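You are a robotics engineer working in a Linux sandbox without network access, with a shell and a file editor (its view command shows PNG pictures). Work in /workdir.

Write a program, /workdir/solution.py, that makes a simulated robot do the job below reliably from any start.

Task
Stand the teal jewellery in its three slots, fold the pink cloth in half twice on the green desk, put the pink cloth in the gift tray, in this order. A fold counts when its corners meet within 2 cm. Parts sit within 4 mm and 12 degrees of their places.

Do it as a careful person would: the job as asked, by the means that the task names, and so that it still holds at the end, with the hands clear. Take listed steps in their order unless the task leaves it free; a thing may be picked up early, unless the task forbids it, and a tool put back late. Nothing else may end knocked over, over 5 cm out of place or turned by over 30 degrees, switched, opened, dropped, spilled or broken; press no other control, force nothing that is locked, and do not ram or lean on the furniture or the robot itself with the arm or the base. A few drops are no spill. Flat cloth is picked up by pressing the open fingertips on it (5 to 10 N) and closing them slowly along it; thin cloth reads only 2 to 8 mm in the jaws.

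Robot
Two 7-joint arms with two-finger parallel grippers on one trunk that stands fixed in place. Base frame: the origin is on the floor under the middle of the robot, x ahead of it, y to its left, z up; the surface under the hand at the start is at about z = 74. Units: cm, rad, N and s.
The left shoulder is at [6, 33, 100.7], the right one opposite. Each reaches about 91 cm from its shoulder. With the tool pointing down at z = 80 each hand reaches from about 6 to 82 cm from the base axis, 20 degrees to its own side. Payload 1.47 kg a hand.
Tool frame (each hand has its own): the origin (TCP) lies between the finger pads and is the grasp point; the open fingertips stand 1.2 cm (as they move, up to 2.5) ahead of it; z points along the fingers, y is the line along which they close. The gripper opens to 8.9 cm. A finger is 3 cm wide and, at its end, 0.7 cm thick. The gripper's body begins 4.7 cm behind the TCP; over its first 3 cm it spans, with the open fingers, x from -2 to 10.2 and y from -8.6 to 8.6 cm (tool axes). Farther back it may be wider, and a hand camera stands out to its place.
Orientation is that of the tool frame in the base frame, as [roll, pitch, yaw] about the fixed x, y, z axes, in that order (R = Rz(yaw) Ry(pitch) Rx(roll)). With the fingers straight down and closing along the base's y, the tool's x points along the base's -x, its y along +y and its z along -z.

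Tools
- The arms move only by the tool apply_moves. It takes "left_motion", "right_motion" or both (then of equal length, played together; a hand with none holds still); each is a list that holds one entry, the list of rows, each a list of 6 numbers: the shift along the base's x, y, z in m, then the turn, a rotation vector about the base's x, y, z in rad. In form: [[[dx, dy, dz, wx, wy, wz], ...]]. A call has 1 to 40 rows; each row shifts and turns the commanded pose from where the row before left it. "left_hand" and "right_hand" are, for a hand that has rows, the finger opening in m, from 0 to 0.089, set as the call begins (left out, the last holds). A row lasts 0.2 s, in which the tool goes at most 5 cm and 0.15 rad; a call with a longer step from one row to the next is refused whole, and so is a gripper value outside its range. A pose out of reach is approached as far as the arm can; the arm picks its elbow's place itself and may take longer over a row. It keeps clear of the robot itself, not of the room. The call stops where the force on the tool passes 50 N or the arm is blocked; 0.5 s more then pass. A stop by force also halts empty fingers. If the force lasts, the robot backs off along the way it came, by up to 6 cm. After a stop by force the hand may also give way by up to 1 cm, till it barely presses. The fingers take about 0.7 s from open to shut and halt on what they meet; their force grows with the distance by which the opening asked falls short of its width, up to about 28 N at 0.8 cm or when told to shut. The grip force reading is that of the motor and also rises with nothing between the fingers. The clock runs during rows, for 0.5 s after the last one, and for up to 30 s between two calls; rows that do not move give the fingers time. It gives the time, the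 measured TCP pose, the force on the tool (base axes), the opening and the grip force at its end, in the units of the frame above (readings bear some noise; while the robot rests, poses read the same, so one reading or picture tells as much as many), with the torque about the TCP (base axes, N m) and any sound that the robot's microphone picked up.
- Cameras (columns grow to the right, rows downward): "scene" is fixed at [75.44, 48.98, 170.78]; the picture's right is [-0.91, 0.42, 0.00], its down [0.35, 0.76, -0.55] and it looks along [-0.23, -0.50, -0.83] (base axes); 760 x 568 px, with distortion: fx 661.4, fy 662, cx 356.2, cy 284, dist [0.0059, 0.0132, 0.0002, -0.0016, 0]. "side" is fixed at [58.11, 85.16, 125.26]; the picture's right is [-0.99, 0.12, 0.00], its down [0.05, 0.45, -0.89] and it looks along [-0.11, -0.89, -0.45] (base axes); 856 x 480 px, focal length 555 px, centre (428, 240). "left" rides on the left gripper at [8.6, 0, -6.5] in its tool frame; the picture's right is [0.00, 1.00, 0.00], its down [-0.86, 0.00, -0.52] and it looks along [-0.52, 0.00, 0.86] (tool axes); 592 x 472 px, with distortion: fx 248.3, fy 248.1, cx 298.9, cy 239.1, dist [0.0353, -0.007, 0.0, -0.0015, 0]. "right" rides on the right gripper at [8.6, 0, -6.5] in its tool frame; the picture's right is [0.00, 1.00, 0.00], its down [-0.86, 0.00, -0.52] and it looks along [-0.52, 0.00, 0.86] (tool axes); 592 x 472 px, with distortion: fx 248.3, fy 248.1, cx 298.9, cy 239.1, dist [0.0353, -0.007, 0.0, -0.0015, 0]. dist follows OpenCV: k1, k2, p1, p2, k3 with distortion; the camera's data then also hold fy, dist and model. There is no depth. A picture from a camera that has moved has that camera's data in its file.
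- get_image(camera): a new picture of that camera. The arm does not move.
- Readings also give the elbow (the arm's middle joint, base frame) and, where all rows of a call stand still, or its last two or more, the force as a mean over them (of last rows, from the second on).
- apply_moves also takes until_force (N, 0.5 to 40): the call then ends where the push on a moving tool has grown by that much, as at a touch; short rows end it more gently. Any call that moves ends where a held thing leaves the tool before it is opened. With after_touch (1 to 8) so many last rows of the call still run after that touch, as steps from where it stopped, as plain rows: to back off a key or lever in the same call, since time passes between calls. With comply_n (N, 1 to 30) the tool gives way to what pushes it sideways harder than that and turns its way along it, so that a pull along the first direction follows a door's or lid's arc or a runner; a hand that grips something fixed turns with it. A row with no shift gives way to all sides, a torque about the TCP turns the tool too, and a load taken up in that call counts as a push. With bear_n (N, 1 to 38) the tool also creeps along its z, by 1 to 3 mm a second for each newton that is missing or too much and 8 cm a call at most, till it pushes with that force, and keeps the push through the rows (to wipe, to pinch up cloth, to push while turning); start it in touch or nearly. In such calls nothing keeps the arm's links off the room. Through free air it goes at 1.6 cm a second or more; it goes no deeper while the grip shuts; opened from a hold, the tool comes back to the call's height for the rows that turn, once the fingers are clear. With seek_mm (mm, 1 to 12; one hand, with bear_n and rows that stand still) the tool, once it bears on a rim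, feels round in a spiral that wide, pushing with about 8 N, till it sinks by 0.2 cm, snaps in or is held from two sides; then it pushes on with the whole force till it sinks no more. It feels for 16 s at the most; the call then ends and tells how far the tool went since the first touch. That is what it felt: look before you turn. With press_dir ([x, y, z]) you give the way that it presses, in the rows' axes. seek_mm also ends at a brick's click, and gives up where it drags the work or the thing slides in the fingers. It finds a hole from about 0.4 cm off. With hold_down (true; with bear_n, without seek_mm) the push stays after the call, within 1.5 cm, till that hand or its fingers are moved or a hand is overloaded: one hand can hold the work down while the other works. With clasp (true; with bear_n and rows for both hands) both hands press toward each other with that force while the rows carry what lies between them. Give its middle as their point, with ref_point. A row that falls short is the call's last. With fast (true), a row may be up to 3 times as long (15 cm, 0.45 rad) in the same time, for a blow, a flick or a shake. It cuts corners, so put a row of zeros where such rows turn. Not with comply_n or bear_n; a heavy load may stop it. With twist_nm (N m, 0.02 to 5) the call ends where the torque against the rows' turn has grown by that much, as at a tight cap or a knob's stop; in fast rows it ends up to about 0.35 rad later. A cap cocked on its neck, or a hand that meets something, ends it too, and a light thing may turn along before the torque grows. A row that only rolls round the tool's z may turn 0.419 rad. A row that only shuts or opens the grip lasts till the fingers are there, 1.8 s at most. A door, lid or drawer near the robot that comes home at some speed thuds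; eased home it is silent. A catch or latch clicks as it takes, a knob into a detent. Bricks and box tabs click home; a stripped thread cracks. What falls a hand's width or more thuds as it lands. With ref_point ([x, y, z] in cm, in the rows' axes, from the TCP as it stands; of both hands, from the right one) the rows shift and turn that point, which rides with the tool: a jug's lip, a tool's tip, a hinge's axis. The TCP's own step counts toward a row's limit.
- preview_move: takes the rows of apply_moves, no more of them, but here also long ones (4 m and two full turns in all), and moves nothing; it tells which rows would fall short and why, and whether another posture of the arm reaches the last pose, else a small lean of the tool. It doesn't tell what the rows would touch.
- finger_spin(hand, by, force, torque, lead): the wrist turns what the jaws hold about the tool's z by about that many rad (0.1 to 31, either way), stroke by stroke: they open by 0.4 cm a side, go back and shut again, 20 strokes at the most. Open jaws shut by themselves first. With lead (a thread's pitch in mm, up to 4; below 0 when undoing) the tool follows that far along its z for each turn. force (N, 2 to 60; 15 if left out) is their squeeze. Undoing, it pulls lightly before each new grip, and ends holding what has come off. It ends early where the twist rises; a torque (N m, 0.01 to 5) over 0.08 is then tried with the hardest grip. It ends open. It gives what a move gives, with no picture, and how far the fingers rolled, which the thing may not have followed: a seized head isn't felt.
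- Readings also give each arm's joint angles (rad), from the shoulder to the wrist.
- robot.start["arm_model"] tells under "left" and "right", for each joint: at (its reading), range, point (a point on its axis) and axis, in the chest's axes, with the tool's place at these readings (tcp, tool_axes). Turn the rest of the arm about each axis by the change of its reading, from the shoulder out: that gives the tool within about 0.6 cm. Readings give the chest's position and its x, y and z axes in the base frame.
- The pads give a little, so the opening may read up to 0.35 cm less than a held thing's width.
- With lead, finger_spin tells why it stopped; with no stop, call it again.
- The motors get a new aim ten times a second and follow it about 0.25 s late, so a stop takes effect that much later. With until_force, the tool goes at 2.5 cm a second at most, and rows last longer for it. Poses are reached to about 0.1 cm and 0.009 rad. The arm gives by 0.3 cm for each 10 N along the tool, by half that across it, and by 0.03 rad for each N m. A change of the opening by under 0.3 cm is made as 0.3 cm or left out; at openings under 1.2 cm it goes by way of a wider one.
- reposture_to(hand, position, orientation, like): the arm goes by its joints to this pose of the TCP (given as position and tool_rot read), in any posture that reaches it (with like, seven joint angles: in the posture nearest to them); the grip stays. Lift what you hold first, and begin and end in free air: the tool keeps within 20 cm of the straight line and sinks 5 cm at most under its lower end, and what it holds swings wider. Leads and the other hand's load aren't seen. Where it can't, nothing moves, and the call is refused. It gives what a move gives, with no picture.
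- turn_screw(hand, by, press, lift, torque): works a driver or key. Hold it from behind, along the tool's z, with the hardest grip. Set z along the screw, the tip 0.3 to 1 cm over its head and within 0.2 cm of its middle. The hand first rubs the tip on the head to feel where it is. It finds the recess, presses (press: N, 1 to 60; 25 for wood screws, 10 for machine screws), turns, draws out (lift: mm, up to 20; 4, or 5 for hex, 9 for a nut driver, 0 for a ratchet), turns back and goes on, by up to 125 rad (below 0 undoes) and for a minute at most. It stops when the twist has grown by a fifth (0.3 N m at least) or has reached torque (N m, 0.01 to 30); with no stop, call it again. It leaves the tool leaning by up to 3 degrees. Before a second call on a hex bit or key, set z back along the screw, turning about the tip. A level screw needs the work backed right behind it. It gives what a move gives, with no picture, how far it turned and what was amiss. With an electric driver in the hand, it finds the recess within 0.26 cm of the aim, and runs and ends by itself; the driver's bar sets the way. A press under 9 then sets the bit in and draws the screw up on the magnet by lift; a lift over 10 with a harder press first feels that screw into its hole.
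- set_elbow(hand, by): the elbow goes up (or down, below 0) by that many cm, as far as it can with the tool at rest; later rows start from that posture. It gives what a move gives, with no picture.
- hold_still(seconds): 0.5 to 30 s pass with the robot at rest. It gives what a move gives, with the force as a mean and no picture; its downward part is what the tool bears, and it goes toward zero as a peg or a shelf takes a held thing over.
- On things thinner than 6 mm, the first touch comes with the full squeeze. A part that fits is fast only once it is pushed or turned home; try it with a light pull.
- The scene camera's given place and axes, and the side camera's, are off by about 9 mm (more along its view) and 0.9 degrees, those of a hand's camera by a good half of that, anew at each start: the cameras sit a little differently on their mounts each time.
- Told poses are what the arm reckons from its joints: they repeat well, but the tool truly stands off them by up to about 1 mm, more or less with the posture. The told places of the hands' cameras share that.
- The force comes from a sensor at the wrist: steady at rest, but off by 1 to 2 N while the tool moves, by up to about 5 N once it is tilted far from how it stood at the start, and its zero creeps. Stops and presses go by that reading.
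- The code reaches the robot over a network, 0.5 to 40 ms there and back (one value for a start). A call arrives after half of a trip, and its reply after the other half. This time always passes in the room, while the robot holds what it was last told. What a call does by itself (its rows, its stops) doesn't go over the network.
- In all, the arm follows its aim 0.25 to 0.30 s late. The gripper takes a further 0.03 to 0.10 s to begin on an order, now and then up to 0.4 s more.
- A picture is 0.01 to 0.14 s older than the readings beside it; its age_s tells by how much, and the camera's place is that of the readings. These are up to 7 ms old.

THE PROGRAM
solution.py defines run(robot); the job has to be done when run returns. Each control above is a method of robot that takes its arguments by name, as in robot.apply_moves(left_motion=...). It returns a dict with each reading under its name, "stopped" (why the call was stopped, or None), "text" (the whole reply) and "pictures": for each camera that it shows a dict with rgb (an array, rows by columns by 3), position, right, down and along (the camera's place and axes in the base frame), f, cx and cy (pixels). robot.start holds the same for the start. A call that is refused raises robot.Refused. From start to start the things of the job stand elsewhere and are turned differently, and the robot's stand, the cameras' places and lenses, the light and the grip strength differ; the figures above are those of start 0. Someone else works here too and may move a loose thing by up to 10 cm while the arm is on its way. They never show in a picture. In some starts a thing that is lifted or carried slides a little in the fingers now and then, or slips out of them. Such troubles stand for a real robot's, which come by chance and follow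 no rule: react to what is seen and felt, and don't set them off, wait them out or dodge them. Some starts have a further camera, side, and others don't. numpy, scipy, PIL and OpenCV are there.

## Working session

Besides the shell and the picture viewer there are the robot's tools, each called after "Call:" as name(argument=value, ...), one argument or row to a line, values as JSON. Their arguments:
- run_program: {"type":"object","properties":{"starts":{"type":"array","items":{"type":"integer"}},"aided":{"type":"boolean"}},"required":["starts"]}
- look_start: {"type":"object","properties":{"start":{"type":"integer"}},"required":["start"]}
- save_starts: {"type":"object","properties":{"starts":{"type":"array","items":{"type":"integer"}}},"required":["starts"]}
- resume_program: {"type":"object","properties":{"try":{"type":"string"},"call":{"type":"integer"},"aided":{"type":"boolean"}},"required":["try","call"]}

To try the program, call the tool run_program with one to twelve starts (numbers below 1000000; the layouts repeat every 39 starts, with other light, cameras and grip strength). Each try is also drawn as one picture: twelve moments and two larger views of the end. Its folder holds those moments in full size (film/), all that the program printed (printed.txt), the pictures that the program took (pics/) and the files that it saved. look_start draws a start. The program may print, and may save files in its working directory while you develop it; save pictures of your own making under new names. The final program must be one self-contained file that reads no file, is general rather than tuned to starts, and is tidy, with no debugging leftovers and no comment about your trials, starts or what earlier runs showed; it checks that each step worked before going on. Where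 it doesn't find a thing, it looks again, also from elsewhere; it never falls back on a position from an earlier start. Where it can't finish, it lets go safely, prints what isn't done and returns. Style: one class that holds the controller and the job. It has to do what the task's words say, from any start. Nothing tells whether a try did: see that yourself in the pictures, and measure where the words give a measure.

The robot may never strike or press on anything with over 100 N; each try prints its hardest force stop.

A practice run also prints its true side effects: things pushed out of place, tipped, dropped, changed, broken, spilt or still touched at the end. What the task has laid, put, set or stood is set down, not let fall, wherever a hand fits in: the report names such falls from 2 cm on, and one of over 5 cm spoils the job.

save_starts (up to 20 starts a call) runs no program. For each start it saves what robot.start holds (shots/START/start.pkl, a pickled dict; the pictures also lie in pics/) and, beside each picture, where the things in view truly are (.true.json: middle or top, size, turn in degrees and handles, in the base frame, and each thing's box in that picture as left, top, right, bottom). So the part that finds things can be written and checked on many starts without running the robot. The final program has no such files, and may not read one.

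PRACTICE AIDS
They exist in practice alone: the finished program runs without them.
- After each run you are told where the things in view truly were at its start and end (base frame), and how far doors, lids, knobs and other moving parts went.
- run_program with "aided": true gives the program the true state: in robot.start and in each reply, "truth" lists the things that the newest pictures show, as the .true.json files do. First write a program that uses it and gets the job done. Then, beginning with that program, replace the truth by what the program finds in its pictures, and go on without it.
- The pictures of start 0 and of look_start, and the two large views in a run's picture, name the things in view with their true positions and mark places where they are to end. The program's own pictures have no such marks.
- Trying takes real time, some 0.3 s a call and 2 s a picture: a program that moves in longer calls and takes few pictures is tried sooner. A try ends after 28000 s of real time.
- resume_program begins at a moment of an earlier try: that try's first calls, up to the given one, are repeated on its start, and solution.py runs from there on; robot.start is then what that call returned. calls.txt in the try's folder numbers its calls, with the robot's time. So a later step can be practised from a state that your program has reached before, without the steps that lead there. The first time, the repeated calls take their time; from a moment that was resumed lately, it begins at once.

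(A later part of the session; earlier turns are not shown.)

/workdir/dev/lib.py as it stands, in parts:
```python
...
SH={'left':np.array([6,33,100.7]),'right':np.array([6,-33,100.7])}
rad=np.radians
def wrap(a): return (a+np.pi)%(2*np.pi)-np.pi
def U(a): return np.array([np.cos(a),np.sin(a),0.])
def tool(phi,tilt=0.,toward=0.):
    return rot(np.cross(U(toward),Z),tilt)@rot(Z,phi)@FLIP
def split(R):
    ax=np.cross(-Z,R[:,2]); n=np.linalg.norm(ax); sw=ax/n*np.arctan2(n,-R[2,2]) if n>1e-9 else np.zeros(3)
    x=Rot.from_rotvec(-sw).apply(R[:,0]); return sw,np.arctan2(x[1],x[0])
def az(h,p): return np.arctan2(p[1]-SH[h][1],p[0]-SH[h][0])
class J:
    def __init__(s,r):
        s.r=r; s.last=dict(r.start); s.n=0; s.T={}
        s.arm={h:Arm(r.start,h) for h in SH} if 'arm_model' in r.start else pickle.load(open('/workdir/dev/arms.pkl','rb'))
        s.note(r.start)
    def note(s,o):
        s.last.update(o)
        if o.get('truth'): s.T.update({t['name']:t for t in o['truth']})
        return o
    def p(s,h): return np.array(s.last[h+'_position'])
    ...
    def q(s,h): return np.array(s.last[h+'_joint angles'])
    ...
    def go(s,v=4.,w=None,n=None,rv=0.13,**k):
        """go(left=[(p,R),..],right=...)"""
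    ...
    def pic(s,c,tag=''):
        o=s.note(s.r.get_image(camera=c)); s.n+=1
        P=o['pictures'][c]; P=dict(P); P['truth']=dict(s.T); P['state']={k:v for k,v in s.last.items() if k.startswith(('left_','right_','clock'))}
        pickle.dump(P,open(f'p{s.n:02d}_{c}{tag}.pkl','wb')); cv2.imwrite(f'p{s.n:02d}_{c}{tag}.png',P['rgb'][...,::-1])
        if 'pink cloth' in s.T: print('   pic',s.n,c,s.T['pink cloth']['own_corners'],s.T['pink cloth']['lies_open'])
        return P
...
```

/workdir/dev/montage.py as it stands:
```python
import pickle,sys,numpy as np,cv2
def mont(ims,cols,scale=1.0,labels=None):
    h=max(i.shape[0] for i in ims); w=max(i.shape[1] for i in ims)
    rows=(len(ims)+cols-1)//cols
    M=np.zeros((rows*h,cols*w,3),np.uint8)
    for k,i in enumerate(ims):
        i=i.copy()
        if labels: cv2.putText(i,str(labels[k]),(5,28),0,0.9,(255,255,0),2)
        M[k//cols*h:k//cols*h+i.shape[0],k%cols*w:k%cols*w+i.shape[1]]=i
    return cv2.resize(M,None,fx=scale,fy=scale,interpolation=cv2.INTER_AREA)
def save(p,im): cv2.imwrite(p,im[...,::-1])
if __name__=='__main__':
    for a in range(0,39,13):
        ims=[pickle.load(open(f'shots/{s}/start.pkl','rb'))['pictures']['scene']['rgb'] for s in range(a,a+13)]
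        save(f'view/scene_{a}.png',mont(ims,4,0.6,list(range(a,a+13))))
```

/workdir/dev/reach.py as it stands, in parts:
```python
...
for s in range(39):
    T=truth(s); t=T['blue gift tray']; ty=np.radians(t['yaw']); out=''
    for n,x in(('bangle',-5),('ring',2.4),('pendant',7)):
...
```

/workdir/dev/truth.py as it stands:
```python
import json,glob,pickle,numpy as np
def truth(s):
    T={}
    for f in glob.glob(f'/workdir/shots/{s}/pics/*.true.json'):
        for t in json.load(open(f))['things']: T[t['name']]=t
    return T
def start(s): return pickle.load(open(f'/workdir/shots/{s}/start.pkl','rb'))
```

View /workdir/view/a.png

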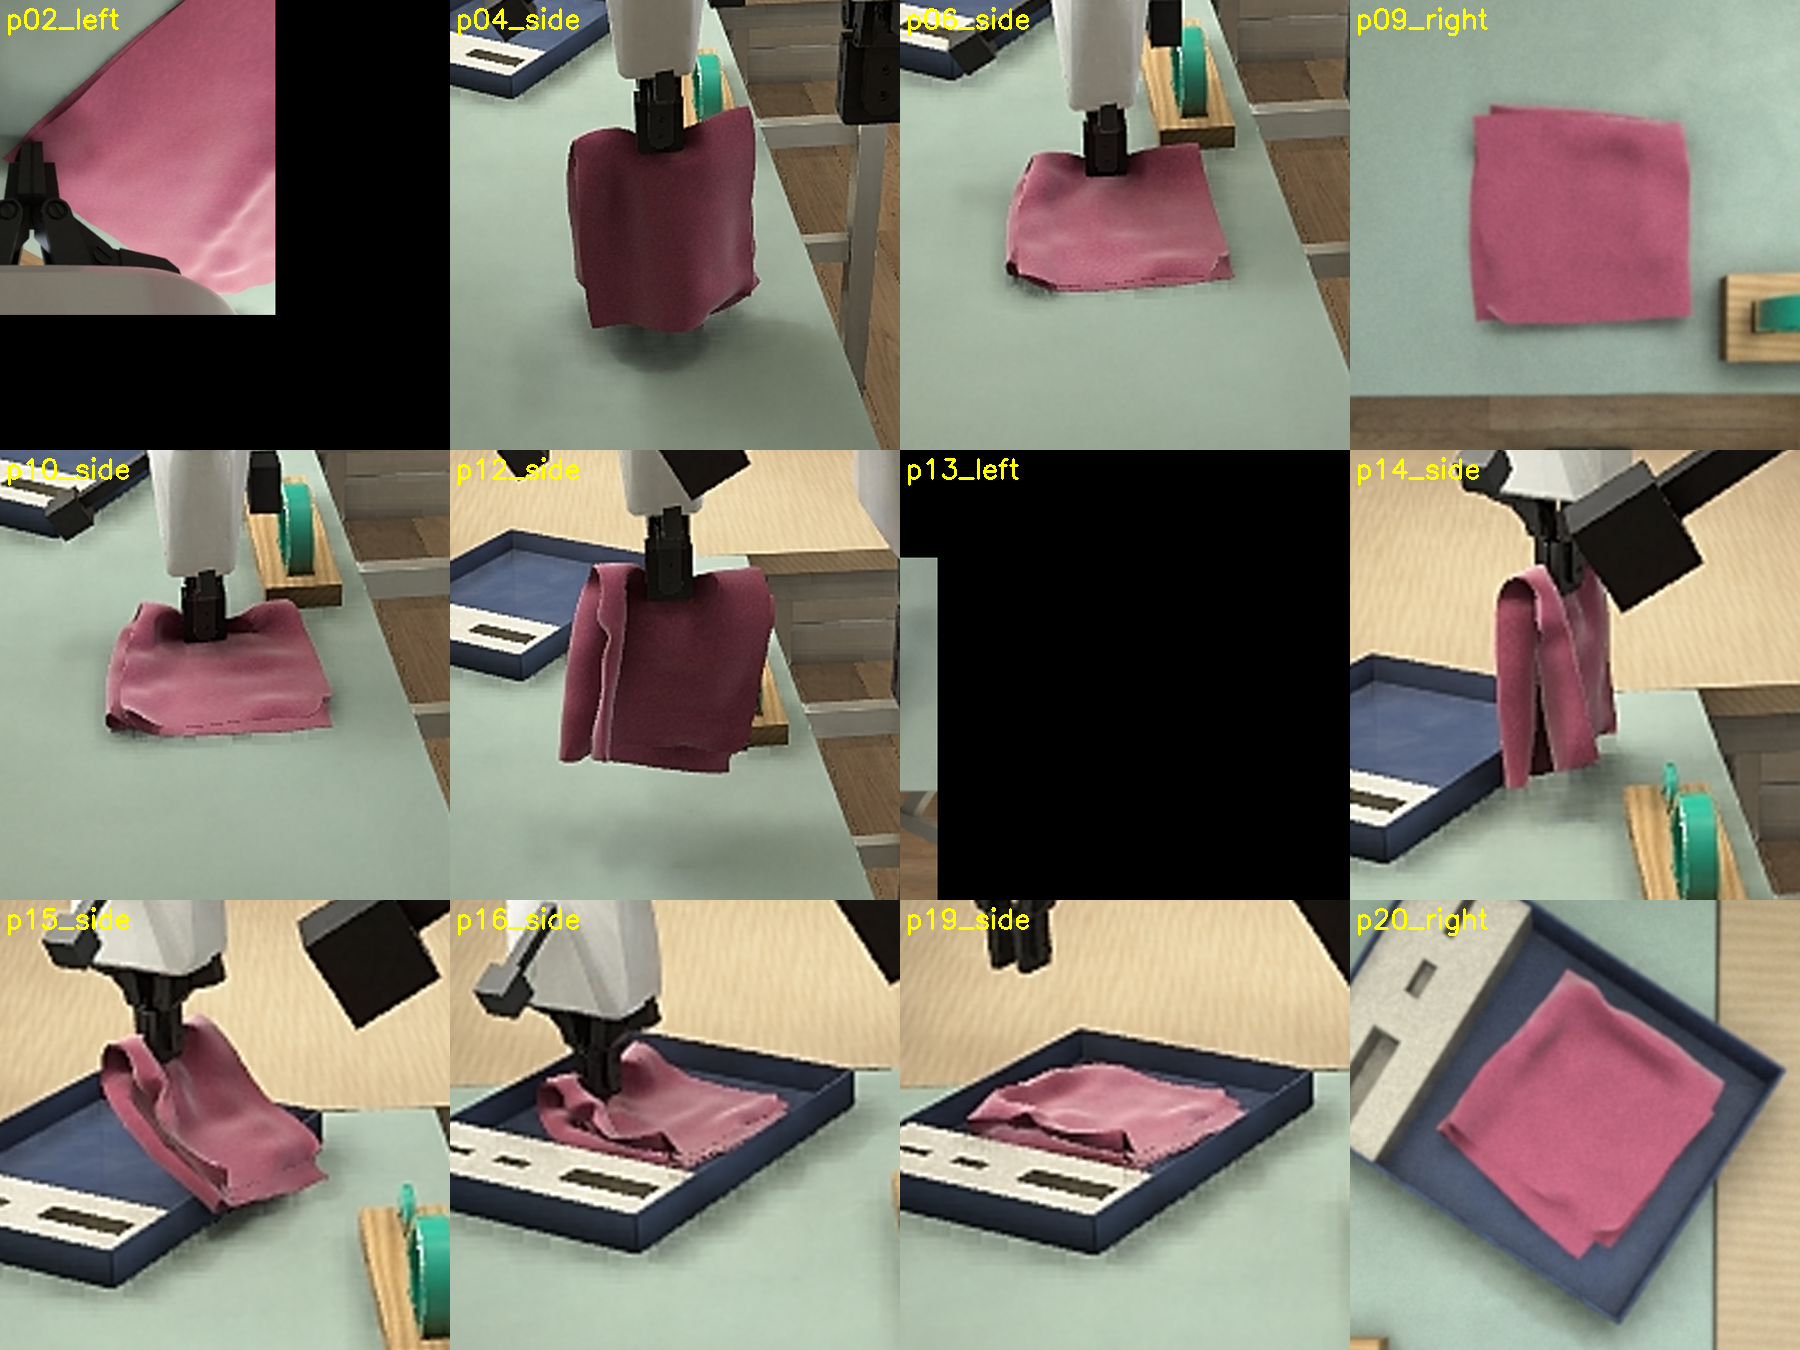

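```bash
cd /workdir/runs; for r in 004 005 006 007 008 009 010 011 012 013; do echo == $r; head -1 ${r}_start0/calls.txt; grep -E "pic|grip" ${r}_start0/printed.txt | cut -c1-130; done
```

```text
== 004
1 2.3 s reposture_to
   pic 1 left [[70.0, 11.8, 74.1], [63.8, 19.8, 74.2], [74.2, 33.5, 74.4], [70.9, 28.4, 74.6]] 0.25
  19.9 grip left [68.09 20.03 77.02] F [0.1, 0.5, 3.3] w 0.81 24.0 q [ 0.34  0.8  -0.17  1.47  0.15  0.88  0.13]  []
   pic 2 right [[66.5, -3.0, 103.7], [58.1, 1.0, 114.2], [66.1, -2.9, 108.5], [67.8, -0.9, 108.5]] 0.12
   pic 3 side [[66.5, -3.0, 103.7], [58.1, 1.0, 114.2], [66.1, -2.9, 108.5], [67.8, -0.9, 108.5]] 0.12
   pic 4 scene [[66.5, -3.0, 103.7], [58.1, 1.0, 114.2], [66.1, -2.9, 108.5], [67.8, -0.9, 108.5]] 0.12
   pic 5 right [[66.5, -3.0, 103.7], [58.1, 1.0, 114.2], [66.1, -2.9, 108.5], [67.7, -0.9, 108.5]] 0.12
   pic 6 left [[66.5, -3.0, 103.7], [58.1, 1.0, 114.2], [66.1, -2.9, 108.5], [67.8, -0.9, 108.5]] 0.12
== 005
1 2.3 s reposture_to
   pic 1 right [[66.5, -3.0, 103.7], [58.1, 1.0, 114.3], [66.1, -2.9, 108.5], [67.8, -0.9, 108.5]] 0.12
   pic 2 right [[66.5, -3.0, 103.7], [58.1, 1.0, 114.2], [66.1, -2.9, 108.5], [67.7, -0.9, 108.5]] 0.12
   pic 3 right [[66.2, -2.0, 103.6], [58.1, 1.0, 114.2], [66.0, -2.4, 108.2], [67.7, -0.7, 108.5]] 0.12
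  42.0 grip right [ 65.87  -3.11 105.47] F [0.5, -0.2, 0.7] w 0.16 21.2 q [-0.01  0.26  0.33  1.93  1.9   0.76 -2.28]  []
   pic 4 right [[66.9, -1.2, 104.3], [58.2, 1.1, 114.2], [67.1, -1.8, 108.5], [67.7, -0.3, 108.5]] 0.11
  45.8 grip left [ 56.85   5.92 116.77] F [-0.3, 0.1, -1.0] w 8.89 0.1 q [ 0.52 -0.15 -0.03  1.93  0.03  0.66 -0.06]  []
   pic 5 right [[66.9, -1.2, 104.3], [66.4, -3.9, 82.6], [63.9, -5.0, 74.1], [62.8, 1.5, 87.1]] 0.12
   pic 6 left [[60.3, -2.7, 119.5], [61.8, -2.7, 97.2], [62.6, -3.4, 87.3], [58.6, 2.6, 103.0]] 0.12
   pic 7 left [[57.9, -2.3, 117.7], [59.6, -5.9, 93.2], [59.5, -4.0, 82.5], [63.8, -4.9, 97.5]] 0.13
   pic 8 left [[57.7, -2.7, 117.5], [61.6, -2.5, 93.6], [59.5, -1.5, 82.7], [62.8, 1.2, 97.6]] 0.12
   pic 9 left [[58.1, -3.3, 117.6], [60.1, -0.1, 93.2], [59.4, -2.0, 82.5], [55.4, 2.4, 97.2]] 0.12
   pic 10 left [[58.6, -3.2, 117.7], [57.4, 0.1, 92.5], [58.6, -1.5, 81.9], [51.8, -2.2, 96.8]] 0.12
== 006
1 2.3 s reposture_to
   pic 1 left [[58.1, -3.1, 117.6], [60.5, -0.3, 92.9], [60.0, -2.2, 82.3], [55.4, 2.5, 97.1]] 0.12
   pic 2 left [[58.1, -3.1, 117.6], [60.3, -0.2, 92.9], [59.6, -2.1, 82.3], [55.5, 2.9, 97.2]] 0.12
   pic 3 left [[58.1, -3.1, 117.6], [60.6, -1.2, 93.0], [59.6, -2.5, 82.2], [57.5, 3.4, 97.3]] 0.1
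  85.6 grip left [55.34  2.7  97.86] F [-0.5, 0.5, -0.8] w 0.23 28.1 q [ 2.25 -1.67 -1.35  2.38  0.81 -0.6  -2.31]  []
   pic 4 left [[58.1, -3.1, 117.6], [60.9, -1.6, 93.1], [59.7, -2.5, 82.2], [55.5, 2.5, 97.3]] 0.08
   pic 5 side [[62.4, -9.2, 107.7], [67.5, 9.5, 98.0], [57.4, 14.9, 93.7], [61.9, 10.2, 109.5]] 0.19
   pic 6 side [[62.4, -10.2, 107.7], [67.2, 9.8, 97.6], [57.5, 16.2, 93.7], [61.8, 11.2, 109.4]] 0.19
   pic 7 side [[62.4, -11.3, 107.7], [67.0, 10.0, 97.5], [57.8, 17.3, 93.8], [61.9, 12.2, 109.5]] 0.18
   pic 8 side [[62.3, -12.2, 107.8], [66.0, 10.0, 97.0], [57.7, 18.3, 93.8], [61.8, 13.2, 109.5]] 0.16
   pic 9 side [[62.3, -12.6, 107.7], [65.8, 10.1, 96.8], [57.6, 18.7, 93.7], [61.8, 13.6, 109.4]] 0.15
== 007
1 2.3 s reposture_to
   pic 1 scene [[58.3, -8.9, 76.2], [69.5, 16.4, 74.4], [63.3, 25.7, 74.1], [58.1, 17.4, 78.0]] 0.32
 102.5 grip left [57.96 16.97 78.48] F [0.3, 0.3, -0.2] w 4.03 0.0 q [ 2.6  -0.6  -2.35  2.11 -0.47  0.46 -1.03]  []
 102.5 grip right [58.06 -9.08 78.57] F [-0.4, -0.4, 0.4] w 3.95 0.0 q [ 0.12  0.51  0.29  2.02  0.07  0.43 -1.27]  []
   pic 2 left [[56.4, -9.0, 74.1], [69.5, 16.3, 74.2], [63.2, 25.8, 74.1], [52.4, 17.9, 75.5]] 0.47
   pic 3 scene [[56.4, -9.0, 74.1], [69.5, 16.3, 74.2], [63.2, 25.8, 74.1], [52.4, 17.9, 75.5]] 0.47
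== 008
1 2.3 s reposture_to
   pic 1 left [[56.4, -9.0, 74.1], [69.5, 16.3, 74.2], [63.2, 25.8, 74.1], [52.4, 17.9, 75.5]] 0.47
 121.2 grip right [57.48 -7.37 76.57] F [-1.2, -1.2, 5.6] w 0.0 19.8 q [ 0.13  0.65  0.37  1.79 -0.33  0.76 -0.9 ]  []
   pic 2 right [[57.2, -9.0, 74.0], [69.6, 16.3, 74.2], [63.2, 25.8, 74.1], [52.4, 17.9, 75.6]] 0.46
 133.4 grip left [68.51 15.23 76.61] F [-1.1, 0.0, 5.9] w 0.21 8.2 q [ 0.27  0.85  0.01  1.38 -0.01  0.91 -0.95]  []
   pic 3 left [[57.3, -9.0, 74.0], [68.3, 15.8, 74.5], [64.0, 26.2, 74.1], [53.5, 18.0, 75.5]] 0.46
   pic 4 left [[59.0, -6.6, 74.1], [68.2, 15.8, 84.0], [69.2, 23.5, 76.1], [60.3, 20.5, 75.7]] 0.33
   pic 5 right [[59.0, -6.6, 74.1], [68.2, 15.8, 84.1], [69.2, 23.6, 76.1], [60.3, 20.5, 75.7]] 0.33
   pic 6 side [[77.8, 8.3, 82.8], [70.5, 16.0, 107.8], [73.4, 22.3, 98.4], [69.3, 20.2, 92.7]] 0.12
   pic 7 side [[78.1, 12.0, 82.9], [70.6, 19.5, 108.0], [73.5, 25.7, 98.5], [69.7, 23.7, 92.8]] 0.12
   pic 8 scene [[78.2, 11.9, 83.0], [70.6, 19.5, 108.0], [73.5, 25.7, 98.5], [69.8, 23.5, 92.7]] 0.12
== 009
1 2.3 s reposture_to
   pic 1 left [[56.4, -9.0, 74.1], [69.5, 16.3, 74.2], [63.2, 25.8, 74.1], [52.4, 17.9, 75.5]] 0.47
 127.8 grip right [56.11 -6.18 76.63] F [0.5, 0.1, 6.0] w 0.23 3.8 q [ 0.19  0.63  0.34  1.82 -0.29  0.73  0.69]  []
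   pic 2 right [[56.4, -6.9, 74.0], [69.3, 15.3, 74.1], [63.0, 25.7, 74.1], [52.1, 16.7, 75.5]] 0.46
 138.7 grip left [53.49 15.04 76.57] F [-0.5, -1.3, 6.5] w 0.23 6.0 q [ 0.52  0.45 -0.16  2.09  0.13  0.61  0.26]  []
   pic 3 left [[56.2, -6.9, 74.0], [69.1, 15.7, 74.1], [62.4, 26.2, 74.1], [52.5, 15.0, 75.6]] 0.44
   pic 4 left [[55.9, -7.2, 83.4], [64.5, 14.4, 74.1], [59.1, 27.4, 74.1], [52.3, 15.2, 85.2]] 0.31
   pic 5 right [[55.9, -7.2, 83.4], [64.5, 14.4, 74.1], [59.1, 27.4, 74.1], [52.3, 15.2, 85.2]] 0.31
   pic 6 side [[73.0, -7.6, 106.8], [74.5, -5.2, 80.9], [74.5, 23.2, 85.7], [71.4, 16.4, 108.8]] 0.16
   pic 7 scene [[72.9, -7.7, 106.9], [72.8, -5.3, 80.9], [75.4, 23.1, 85.8], [71.4, 16.4, 108.8]] 0.15
== 010
1 2.3 s reposture_to
 147.4 grip left [ 71.98  16.41 110.  ] F [-0.2, -3.2, -0.6] w 0.23 6.3 q [ 0.42  0.49 -0.22  1.12  0.02  1.2   0.24]  []
 147.4 grip right [ 72.04  -6.48 110.1 ] F [-0.1, 2.2, 0.1] w 0.21 3.5 q [ 0.3   0.71  0.29  0.76 -0.35  1.38  0.5 ]  []
   pic 1 side [[81.0, -5.7, 103.1], [82.3, -3.4, 77.1], [84.0, 23.9, 82.8], [78.8, 17.2, 104.6]] 0.17
   pic 2 scene [[54.9, -6.0, 74.3], [78.3, -4.0, 74.1], [79.5, 19.6, 74.2], [54.1, 17.0, 76.6]] 0.76
 160.2 grip left [55.12 16.97 77.59] F [0.3, -0.2, -0.2] w 4.03 0.1 q [ 0.47  0.45 -0.16  2.05  0.13  0.65  0.22]  []
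 160.2 grip right [55.13 -5.05 77.53] F [-0.5, -0.4, 0.8] w 4.0 0.1 q [ 0.22  0.6   0.33  1.83 -0.28  0.76  0.7 ]  []
   pic 3 left [[53.8, -7.7, 74.1], [78.3, -3.9, 74.1], [79.6, 19.6, 74.2], [53.8, 18.7, 75.5]] 0.8
   pic 4 scene [[53.8, -7.7, 74.1], [78.3, -3.9, 74.1], [79.6, 19.6, 74.2], [53.8, 18.7, 75.5]] 0.8
== 011
1 2.3 s reposture_to
   pic 1 scene [[53.8, -7.7, 74.1], [78.3, -3.9, 74.1], [79.6, 19.6, 74.2], [53.8, 18.7, 75.5]] 0.8
 180.5 grip right [76.81 -2.07 77.01] F [-0.5, -0.2, 7.2] w 0.44 0.0 q [ 0.29  1.06  0.19  1.18 -0.35  0.49  0.27]  []
 181.8 grip right [76.8  -2.06 77.  ] F [-1.5, -0.1, 6.9] w 0.16 27.5 q [ 0.28  1.06  0.2   1.17 -0.35  0.5   0.26]  []
   pic 2 right [[53.2, -8.2, 74.1], [78.0, -2.9, 74.1], [79.6, 19.7, 74.2], [53.8, 18.7, 75.5]] 0.81
 188.8 grip left [78.94 17.23 76.87] F [0.5, -0.7, 6.5] w 0.47 0.9 q [ 0.38  0.96 -0.2   1.36  0.11  0.4   0.21]  []
 190.1 grip left [78.92 17.27 76.85] F [0.0, -0.3, 6.9] w 0.16 27.6 q [ 0.38  0.96 -0.2   1.37  0.11  0.39  0.21]  []
   pic 3 left [[53.4, -8.3, 74.3], [78.0, -2.9, 74.1], [79.9, 17.3, 74.0], [53.2, 18.9, 75.4]] 0.8
   pic 4 left [[53.8, -8.2, 74.1], [74.7, -1.5, 83.1], [76.7, 17.4, 83.2], [53.7, 19.1, 75.5]] 0.72
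   pic 5 right [[53.8, -8.2, 74.1], [74.7, -1.5, 83.1], [76.7, 17.4, 83.2], [53.7, 19.1, 75.5]] 0.72
   pic 6 side [[70.6, -6.7, 80.1], [72.9, -5.8, 106.1], [73.0, 16.3, 107.2], [69.0, 20.6, 83.2]] 0.13
   pic 7 scene [[70.6, -6.7, 80.1], [72.9, -5.8, 106.1], [73.0, 16.3, 107.2], [69.2, 20.6, 83.2]] 0.12
== 012
1 2.3 s reposture_to
 207.3 grip left [55.17 16.35 77.3 ] F [0.1, -0.2, -0.1] w 2.96 0.1 q [ 0.56  0.4  -0.21  2.2   0.06  0.38  0.31]  []
 207.3 grip right [55.21 -6.31 77.29] F [0.0, -0.7, 0.5] w 2.96 0.0 q [ 0.35  0.51  0.16  2.02 -0.35  0.49  0.79]  []
   pic 1 left [[78.5, -6.7, 75.1], [56.3, -7.6, 74.3], [55.3, 18.9, 75.0], [73.8, 20.5, 74.6]] 0.78
   pic 2 left [[79.2, -7.6, 75.2], [57.0, -6.5, 74.3], [56.4, 19.8, 75.0], [75.0, 20.4, 74.2]] 0.83
== 013
1 2.3 s reposture_to
   pic 1 side [[51.5, 3.1, 76.5], [53.8, 4.1, 102.0], [54.1, 26.3, 102.9], [49.9, 30.3, 79.4]] 0.13
   pic 2 side [[54.8, 0.6, 74.1], [82.4, 2.5, 74.1], [82.8, 26.1, 74.7], [55.4, 29.0, 75.3]] 0.92
 209.9 grip left [81.07 26.25 77.2 ] F [-0.4, 0.2, -1.0] w 2.96 0.1 q [ 0.22  0.95 -0.14  1.54  0.13 -0.03  0.05]  []
 209.9 grip right [81.09  3.68 77.13] F [-0.3, -0.9, 0.6] w 2.96 0.0 q [ 0.53  1.35 -0.07  0.7  -0.55  0.55  0.93]  []
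   pic 3 left [[54.8, 0.6, 74.1], [83.0, 1.2, 74.1], [83.5, 28.6, 74.3], [55.4, 29.0, 75.3]] 0.95
```

```bash
cd /workdir; python3 - <<'E'
import sys; sys.path.insert(0,'dev')
from truth import *
from montage import *
np.set_printoptions(precision=2,suppress=True,linewidth=200)
for s in range(0,40,3):
    S=start(s); print(s,S['left_position'],S['left_tool_rot'],S['left_joint angles'],S['right_position'],S['right_joint angles'],list(S['pictures']),[ (round(S['pictures'][h]['f']),S['pictures'][h]['rgb'].shape[:2]) for h in ('left','right')])
print(start(0)['arm_model']['left'])
print({k:(v if k!='rgb' else 0) for k,v in start(0)['pictures']['left'].items()})
ims=[]
for s in (0,9,11,22,25,35): ims+=[start(s)['pictures'][h]['rgb'] for h in ('left','right')]
save('view/a.png',mont(ims,4,0.75))
E
```

```text
0 [42.06, 19.39, 102.05] [-3.141, 0.0, -3.14] [0.67, -0.325, -0.271, 2.203, -0.091, 1.255, -2.698] [40.24, -22.91, 105.95] [1.34, -0.653, -0.773, 2.155, -0.44, 1.494, -2.424] ['scene', 'right', 'left', 'side'] [(248, (472, 592)), (248, (472, 592))]
3 [43.22, 16.52, 103.35] [-3.141, 0.0, -3.142] [0.691, -0.25, -0.244, 2.103, -0.063, 1.283, -2.67] [40.17, -22.98, 107.47] [1.349, -0.649, -0.763, 2.112, -0.431, 1.536, -2.424] ['scene', 'right', 'left', 'side'] [(248, (472, 592)), (248, (472, 592))]
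6 [44.81, 28.84, 108.49] [-3.14, 0.002, 3.14] [1.121, -0.468, -0.791, 1.995, -0.326, 1.492, -2.731] [36.6, -14.02, 108.26] [1.044, -0.438, -0.382, 2.098, -0.159, 1.456, -2.428] ['scene', 'right', 'left', 'side'] [(248, (472, 592)), (248, (472, 592))]
9 [40.37, 22.67, 107.54] [3.14, 0.0, -3.14] [1.223, -0.571, -0.691, 2.11, -0.354, 1.496, -2.498] [36.57, -14.04, 108.74] [1.002, -0.433, -0.347, 2.087, -0.147, 1.464, -2.442] ['scene', 'right', 'left', 'side'] [(248, (472, 592)), (248, (472, 592))]
12 [44.34, 13.18, 98.46] [3.141, 0.0, -3.141] [0.7, -0.14, -0.211, 2.14, -0.031, 1.138, -2.639] [42.24, -18.9, 102.32] [1.415, -0.506, -0.86, 2.169, -0.387, 1.335, -2.426] ['scene', 'right', 'left', 'side'] [(248, (472, 592)), (248, (472, 592))]
15 [42.32, 18.68, 108.3] [3.141, 0.0, -3.141] [0.672, -0.309, -0.248, 2.012, -0.075, 1.429, -2.697] [36.9, -13.08, 108.71] [1.047, -0.407, -0.375, 2.063, -0.147, 1.461, -2.426] ['scene', 'right', 'left', 'side'] [(248, (472, 592)), (248, (472, 592))]
18 [43.94, 22.65, 101.13] [3.141, 0.0, -3.14] [0.588, -0.293, -0.286, 2.201, -0.087, 1.225, -2.798] [57.37, -24.62, 98.62] [-1.005, 0.677, 1.517, 1.752, -0.689, 1.396, -2.505] ['scene', 'right', 'left', 'side'] [(248, (472, 592)), (248, (472, 592))]
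21 [39.76, 23.66, 108.77] [-3.141, 0.0, -3.141] [0.621, -0.45, -0.271, 2.11, -0.117, 1.468, -2.752] [42.85, -17.49, 100.75] [1.436, -0.442, -0.89, 2.178, -0.354, 1.272, -2.436] ['scene', 'right', 'left', 'side'] [(248, (472, 592)), (248, (472, 592))]
24 [43.87, 14.77, 106.56] [-3.142, 0.0, -3.141] [0.724, -0.208, -0.246, 1.97, -0.051, 1.372, -2.648] [54.04, -32.59, 101.1] [-1.719, -0.513, 1.466, 1.876, 0.524, 1.356, 2.751] ['scene', 'right', 'left', 'side'] [(248, (472, 592)), (248, (472, 592))]
27 [43.13, 16.87, 99.67] [-3.141, 0.0, -3.14] [0.681, -0.243, -0.248, 2.201, -0.065, 1.176, -2.676] [44.43, -13.02, 98.76] [0.724, -0.138, -0.234, 2.128, -0.035, 1.147, -2.634] ['scene', 'right', 'left', 'side'] [(248, (472, 592)), (248, (472, 592))]
30 [36.88, 13.12, 108.66] [3.142, -0.002, 3.142] [1.066, -0.41, -0.391, 2.065, -0.154, 1.463, -2.419] [41.75, -19.95, 103.71] [1.415, -0.559, -0.845, 2.155, -0.417, 1.396, -2.41] ['scene', 'right', 'left', 'side'] [(248, (472, 592)), (248, (472, 592))]
33 [41.6, 20.3, 105.19] [-3.142, 0.0, -3.142] [0.665, -0.36, -0.271, 2.142, -0.096, 1.347, -2.709] [44.71, -11.83, 103.09] [0.742, -0.129, -0.227, 1.995, -0.03, 1.272, -2.616] ['scene', 'right', 'left', 'side'] [(248, (472, 592)), (248, (472, 592))]
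36 [42.99, 17.12, 99.85] [3.141, 0.002, -3.142] [0.681, -0.251, -0.25, 2.204, -0.066, 1.182, -2.679] [41.98, -19.39, 106.36] [1.422, -0.525, -0.824, 2.07, -0.38, 1.457, -2.426] ['scene', 'right', 'left', 'side'] [(248, (472, 592)), (248, (472, 592))]
39 [42.99, 17.14, 100.58] [-3.141, 0.0, -3.14] [0.681, -0.257, -0.25, 2.187, -0.066, 1.204, -2.677] [45.36, -22.71, 100.52] [1.567, -0.597, -1.073, 2.145, -0.531, 1.346, -2.433] ['scene', 'right', 'left', 'side'] [(248, (472, 592)), (248, (472, 592))]
{'at': [0.67038, -0.32515, -0.27053, 2.20295, -0.09006, 1.25419, -2.69863], 'range': [[-3.05433, 3.05433], [-2.02458, 2.05949], [-3.05433, 3.05433], [-0.05236, 3.15905], [-3.05433, 3.05433], [-1.65806, 3.10669], [-3.05433, 3.05433]], 'point': [[6.0, 33.0, 0.0], [6.0, 33.0, 0.0], [-1.34, 38.82, 27.76], [3.29, 36.94, 29.38], [35.19, 22.63, 26.04], [35.19, 22.63, 26.04], [42.06, 19.39, 16.34]], 'axis': [[0.0, 0.0, -1.0], [0.6213, 0.7836, 0.0], [0.2504, -0.1985, -0.9476], [0.4002, 0.9124, -0.0854], [-0.8591, 0.406, 0.3116], [0.4273, 0.9041, 0.0002], [0.0002, -0.0003, 1.0]], 'slides': [False, False, False, False, False, False, False], 'tcp': [42.05, 19.39, 1.36], 'tool_axes': [[-1.0, -0.0014, 0.0002], [-0.0014, 1.0, 0.0003], [-0.0002, 0.0003, -1.0]]}
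{'position': array([ 33.39,  19.38, 108.5 ]), 'right': array([-0.,  1.,  0.]), 'down': array([0.86, 0.  , 0.52]), 'along': array([ 0.52,  0.  , -0.86]), 'f': 248.3, 'cx': 298.9, 'cy': 239.1, 'fy': 248.1, 'dist': array([ 0.04, -0.01,  0.  , -0.  ,  0.  ]), 'model': 'radial', 'age_s': 0.12, 'rgb': 0}
```

View /workdir/view/a.png

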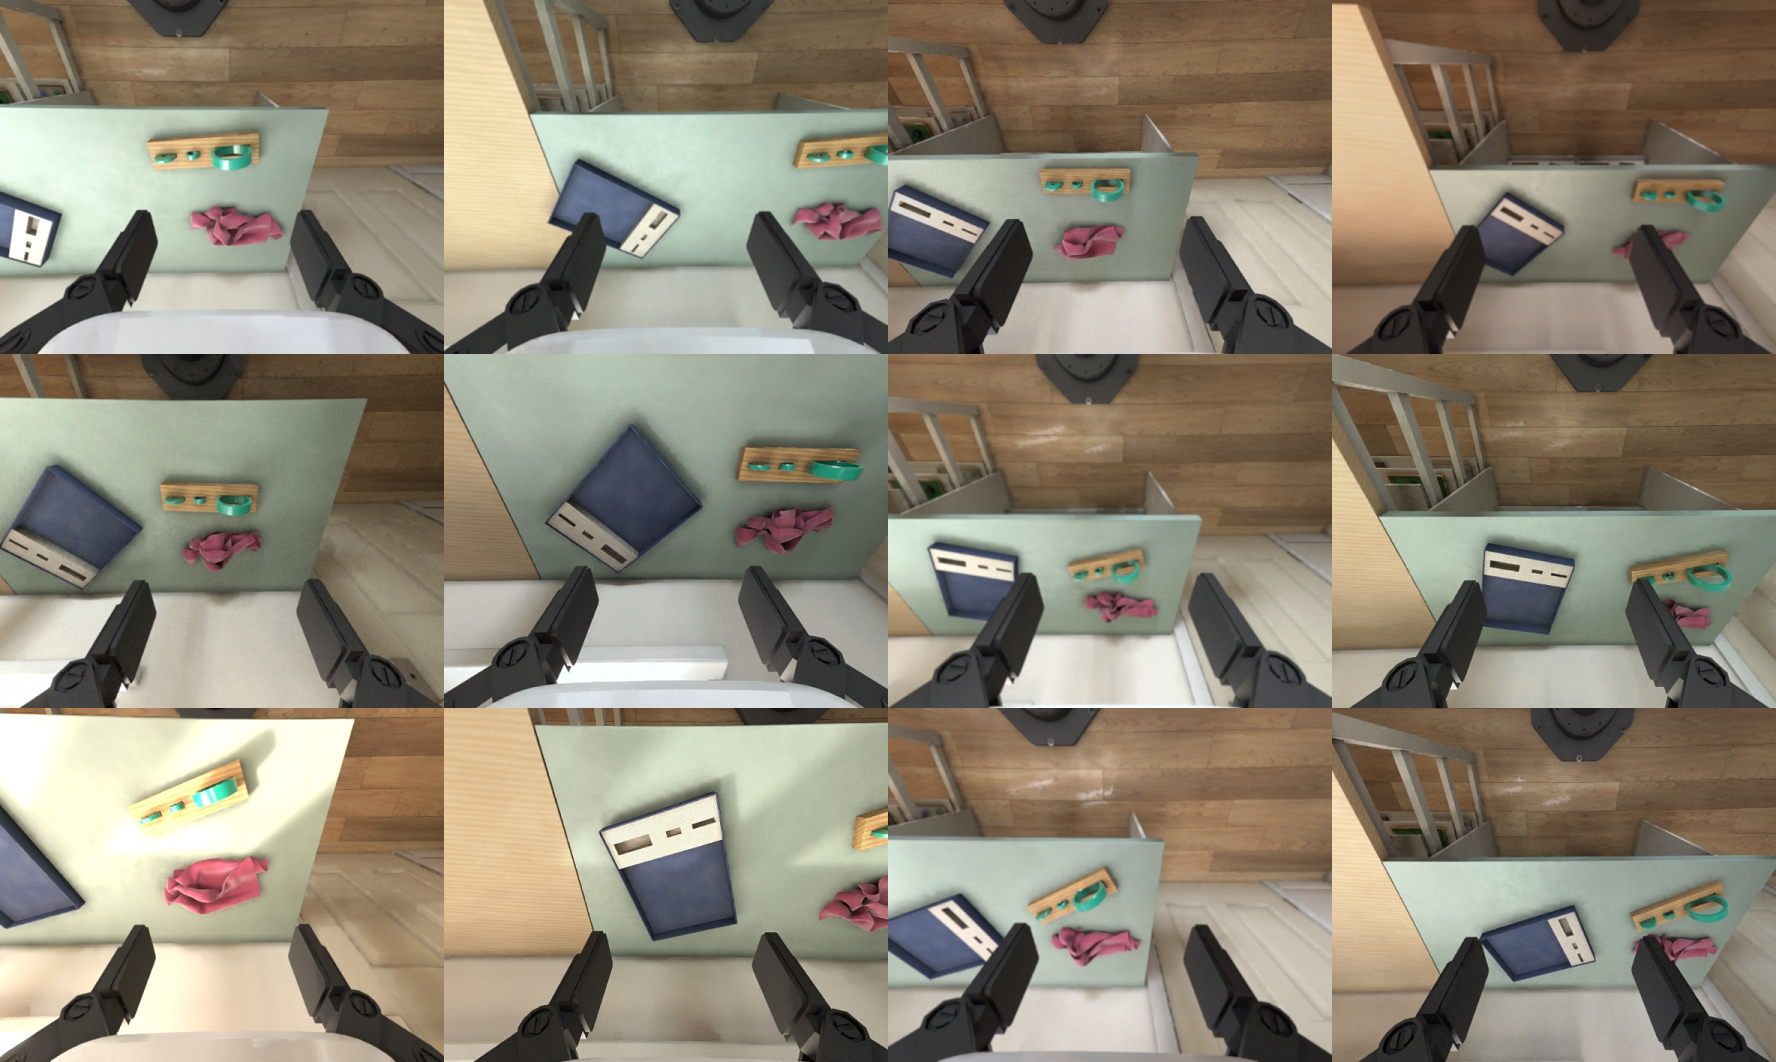

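```bash
cd /workdir; cat > solution.py <<'E'
import sys; sys.path.insert(0,'/workdir/dev')
from lib import *
def margin(h,p,R):
    d=SH[h]-(p-24.7*R[:,2]); a=d@R[:,2]
    return 64.8-np.hypot(np.linalg.norm(d-a*R[:,2])-7.6,a)
def run(robot):
    t0=time.time()
    j=J(robot); j.quiet=True
    pickle.dump(robot.start,open('start.pkl','wb'))
    def rough(h,p,R):
        s=1 if h=='left' else -1; a=az(h,p); ph=split(R)[1]
        like=[-s*a,0.0,0,2.0,0,1.0,s*wrap(ph-a)]
        j.note(robot.reposture_to(hand=h,position=list(map(float,p)),orientation=list(Rot.from_matrix(R).as_euler('xyz')),like=like)); print(h,p,j.q(h),j.last['clock'])
    rough('left',np.array([36,22,103.]),tool(0,rad(20),0)); j.pic('left','_over')
    rough('right',np.array([36,-22,103.]),tool(0,rad(20),0)); j.pic('right','_over')
    def look(h,T,dphi,H,tag):
        a=az(h,T)
        for tl in range(0,60,5):
            R=tool(a+rad(dphi),rad(tl),a); p=T-H*R[:,2]
            if margin(h,p,R)>2: break
        o=j.go(v=5,**{h:(p,R)}); j.pic(h,tag); print(tag,p,tl,j.p(h),j.q(h),o['stopped'])
    T=j.T['blue gift tray']; c=np.array(T['centre']); a=rad(T['yaw'])
    S=c+10.3*U(a+np.pi/2)
    j.go(left=([32,42,105],tool(0)))
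    look('right',c,0,24,'_tray')
    look('right',S,90,18,'_tray'); look('right',S,0,9,'_tray'); look('right',S,-90,14,'_tray')
    r=np.array(j.T['jewellery rest']['centre'])
    look('right',r,-20,16,'_rest')
    j.go(right=([32,-35,105],tool(0)))
    look('left',r,0,24,'_rest'); look('left',r,90,14,'_rest'); look('left',r,-70,18,'_rest')
    print('real',time.time()-t0)
E
```

```text
(no output)
```

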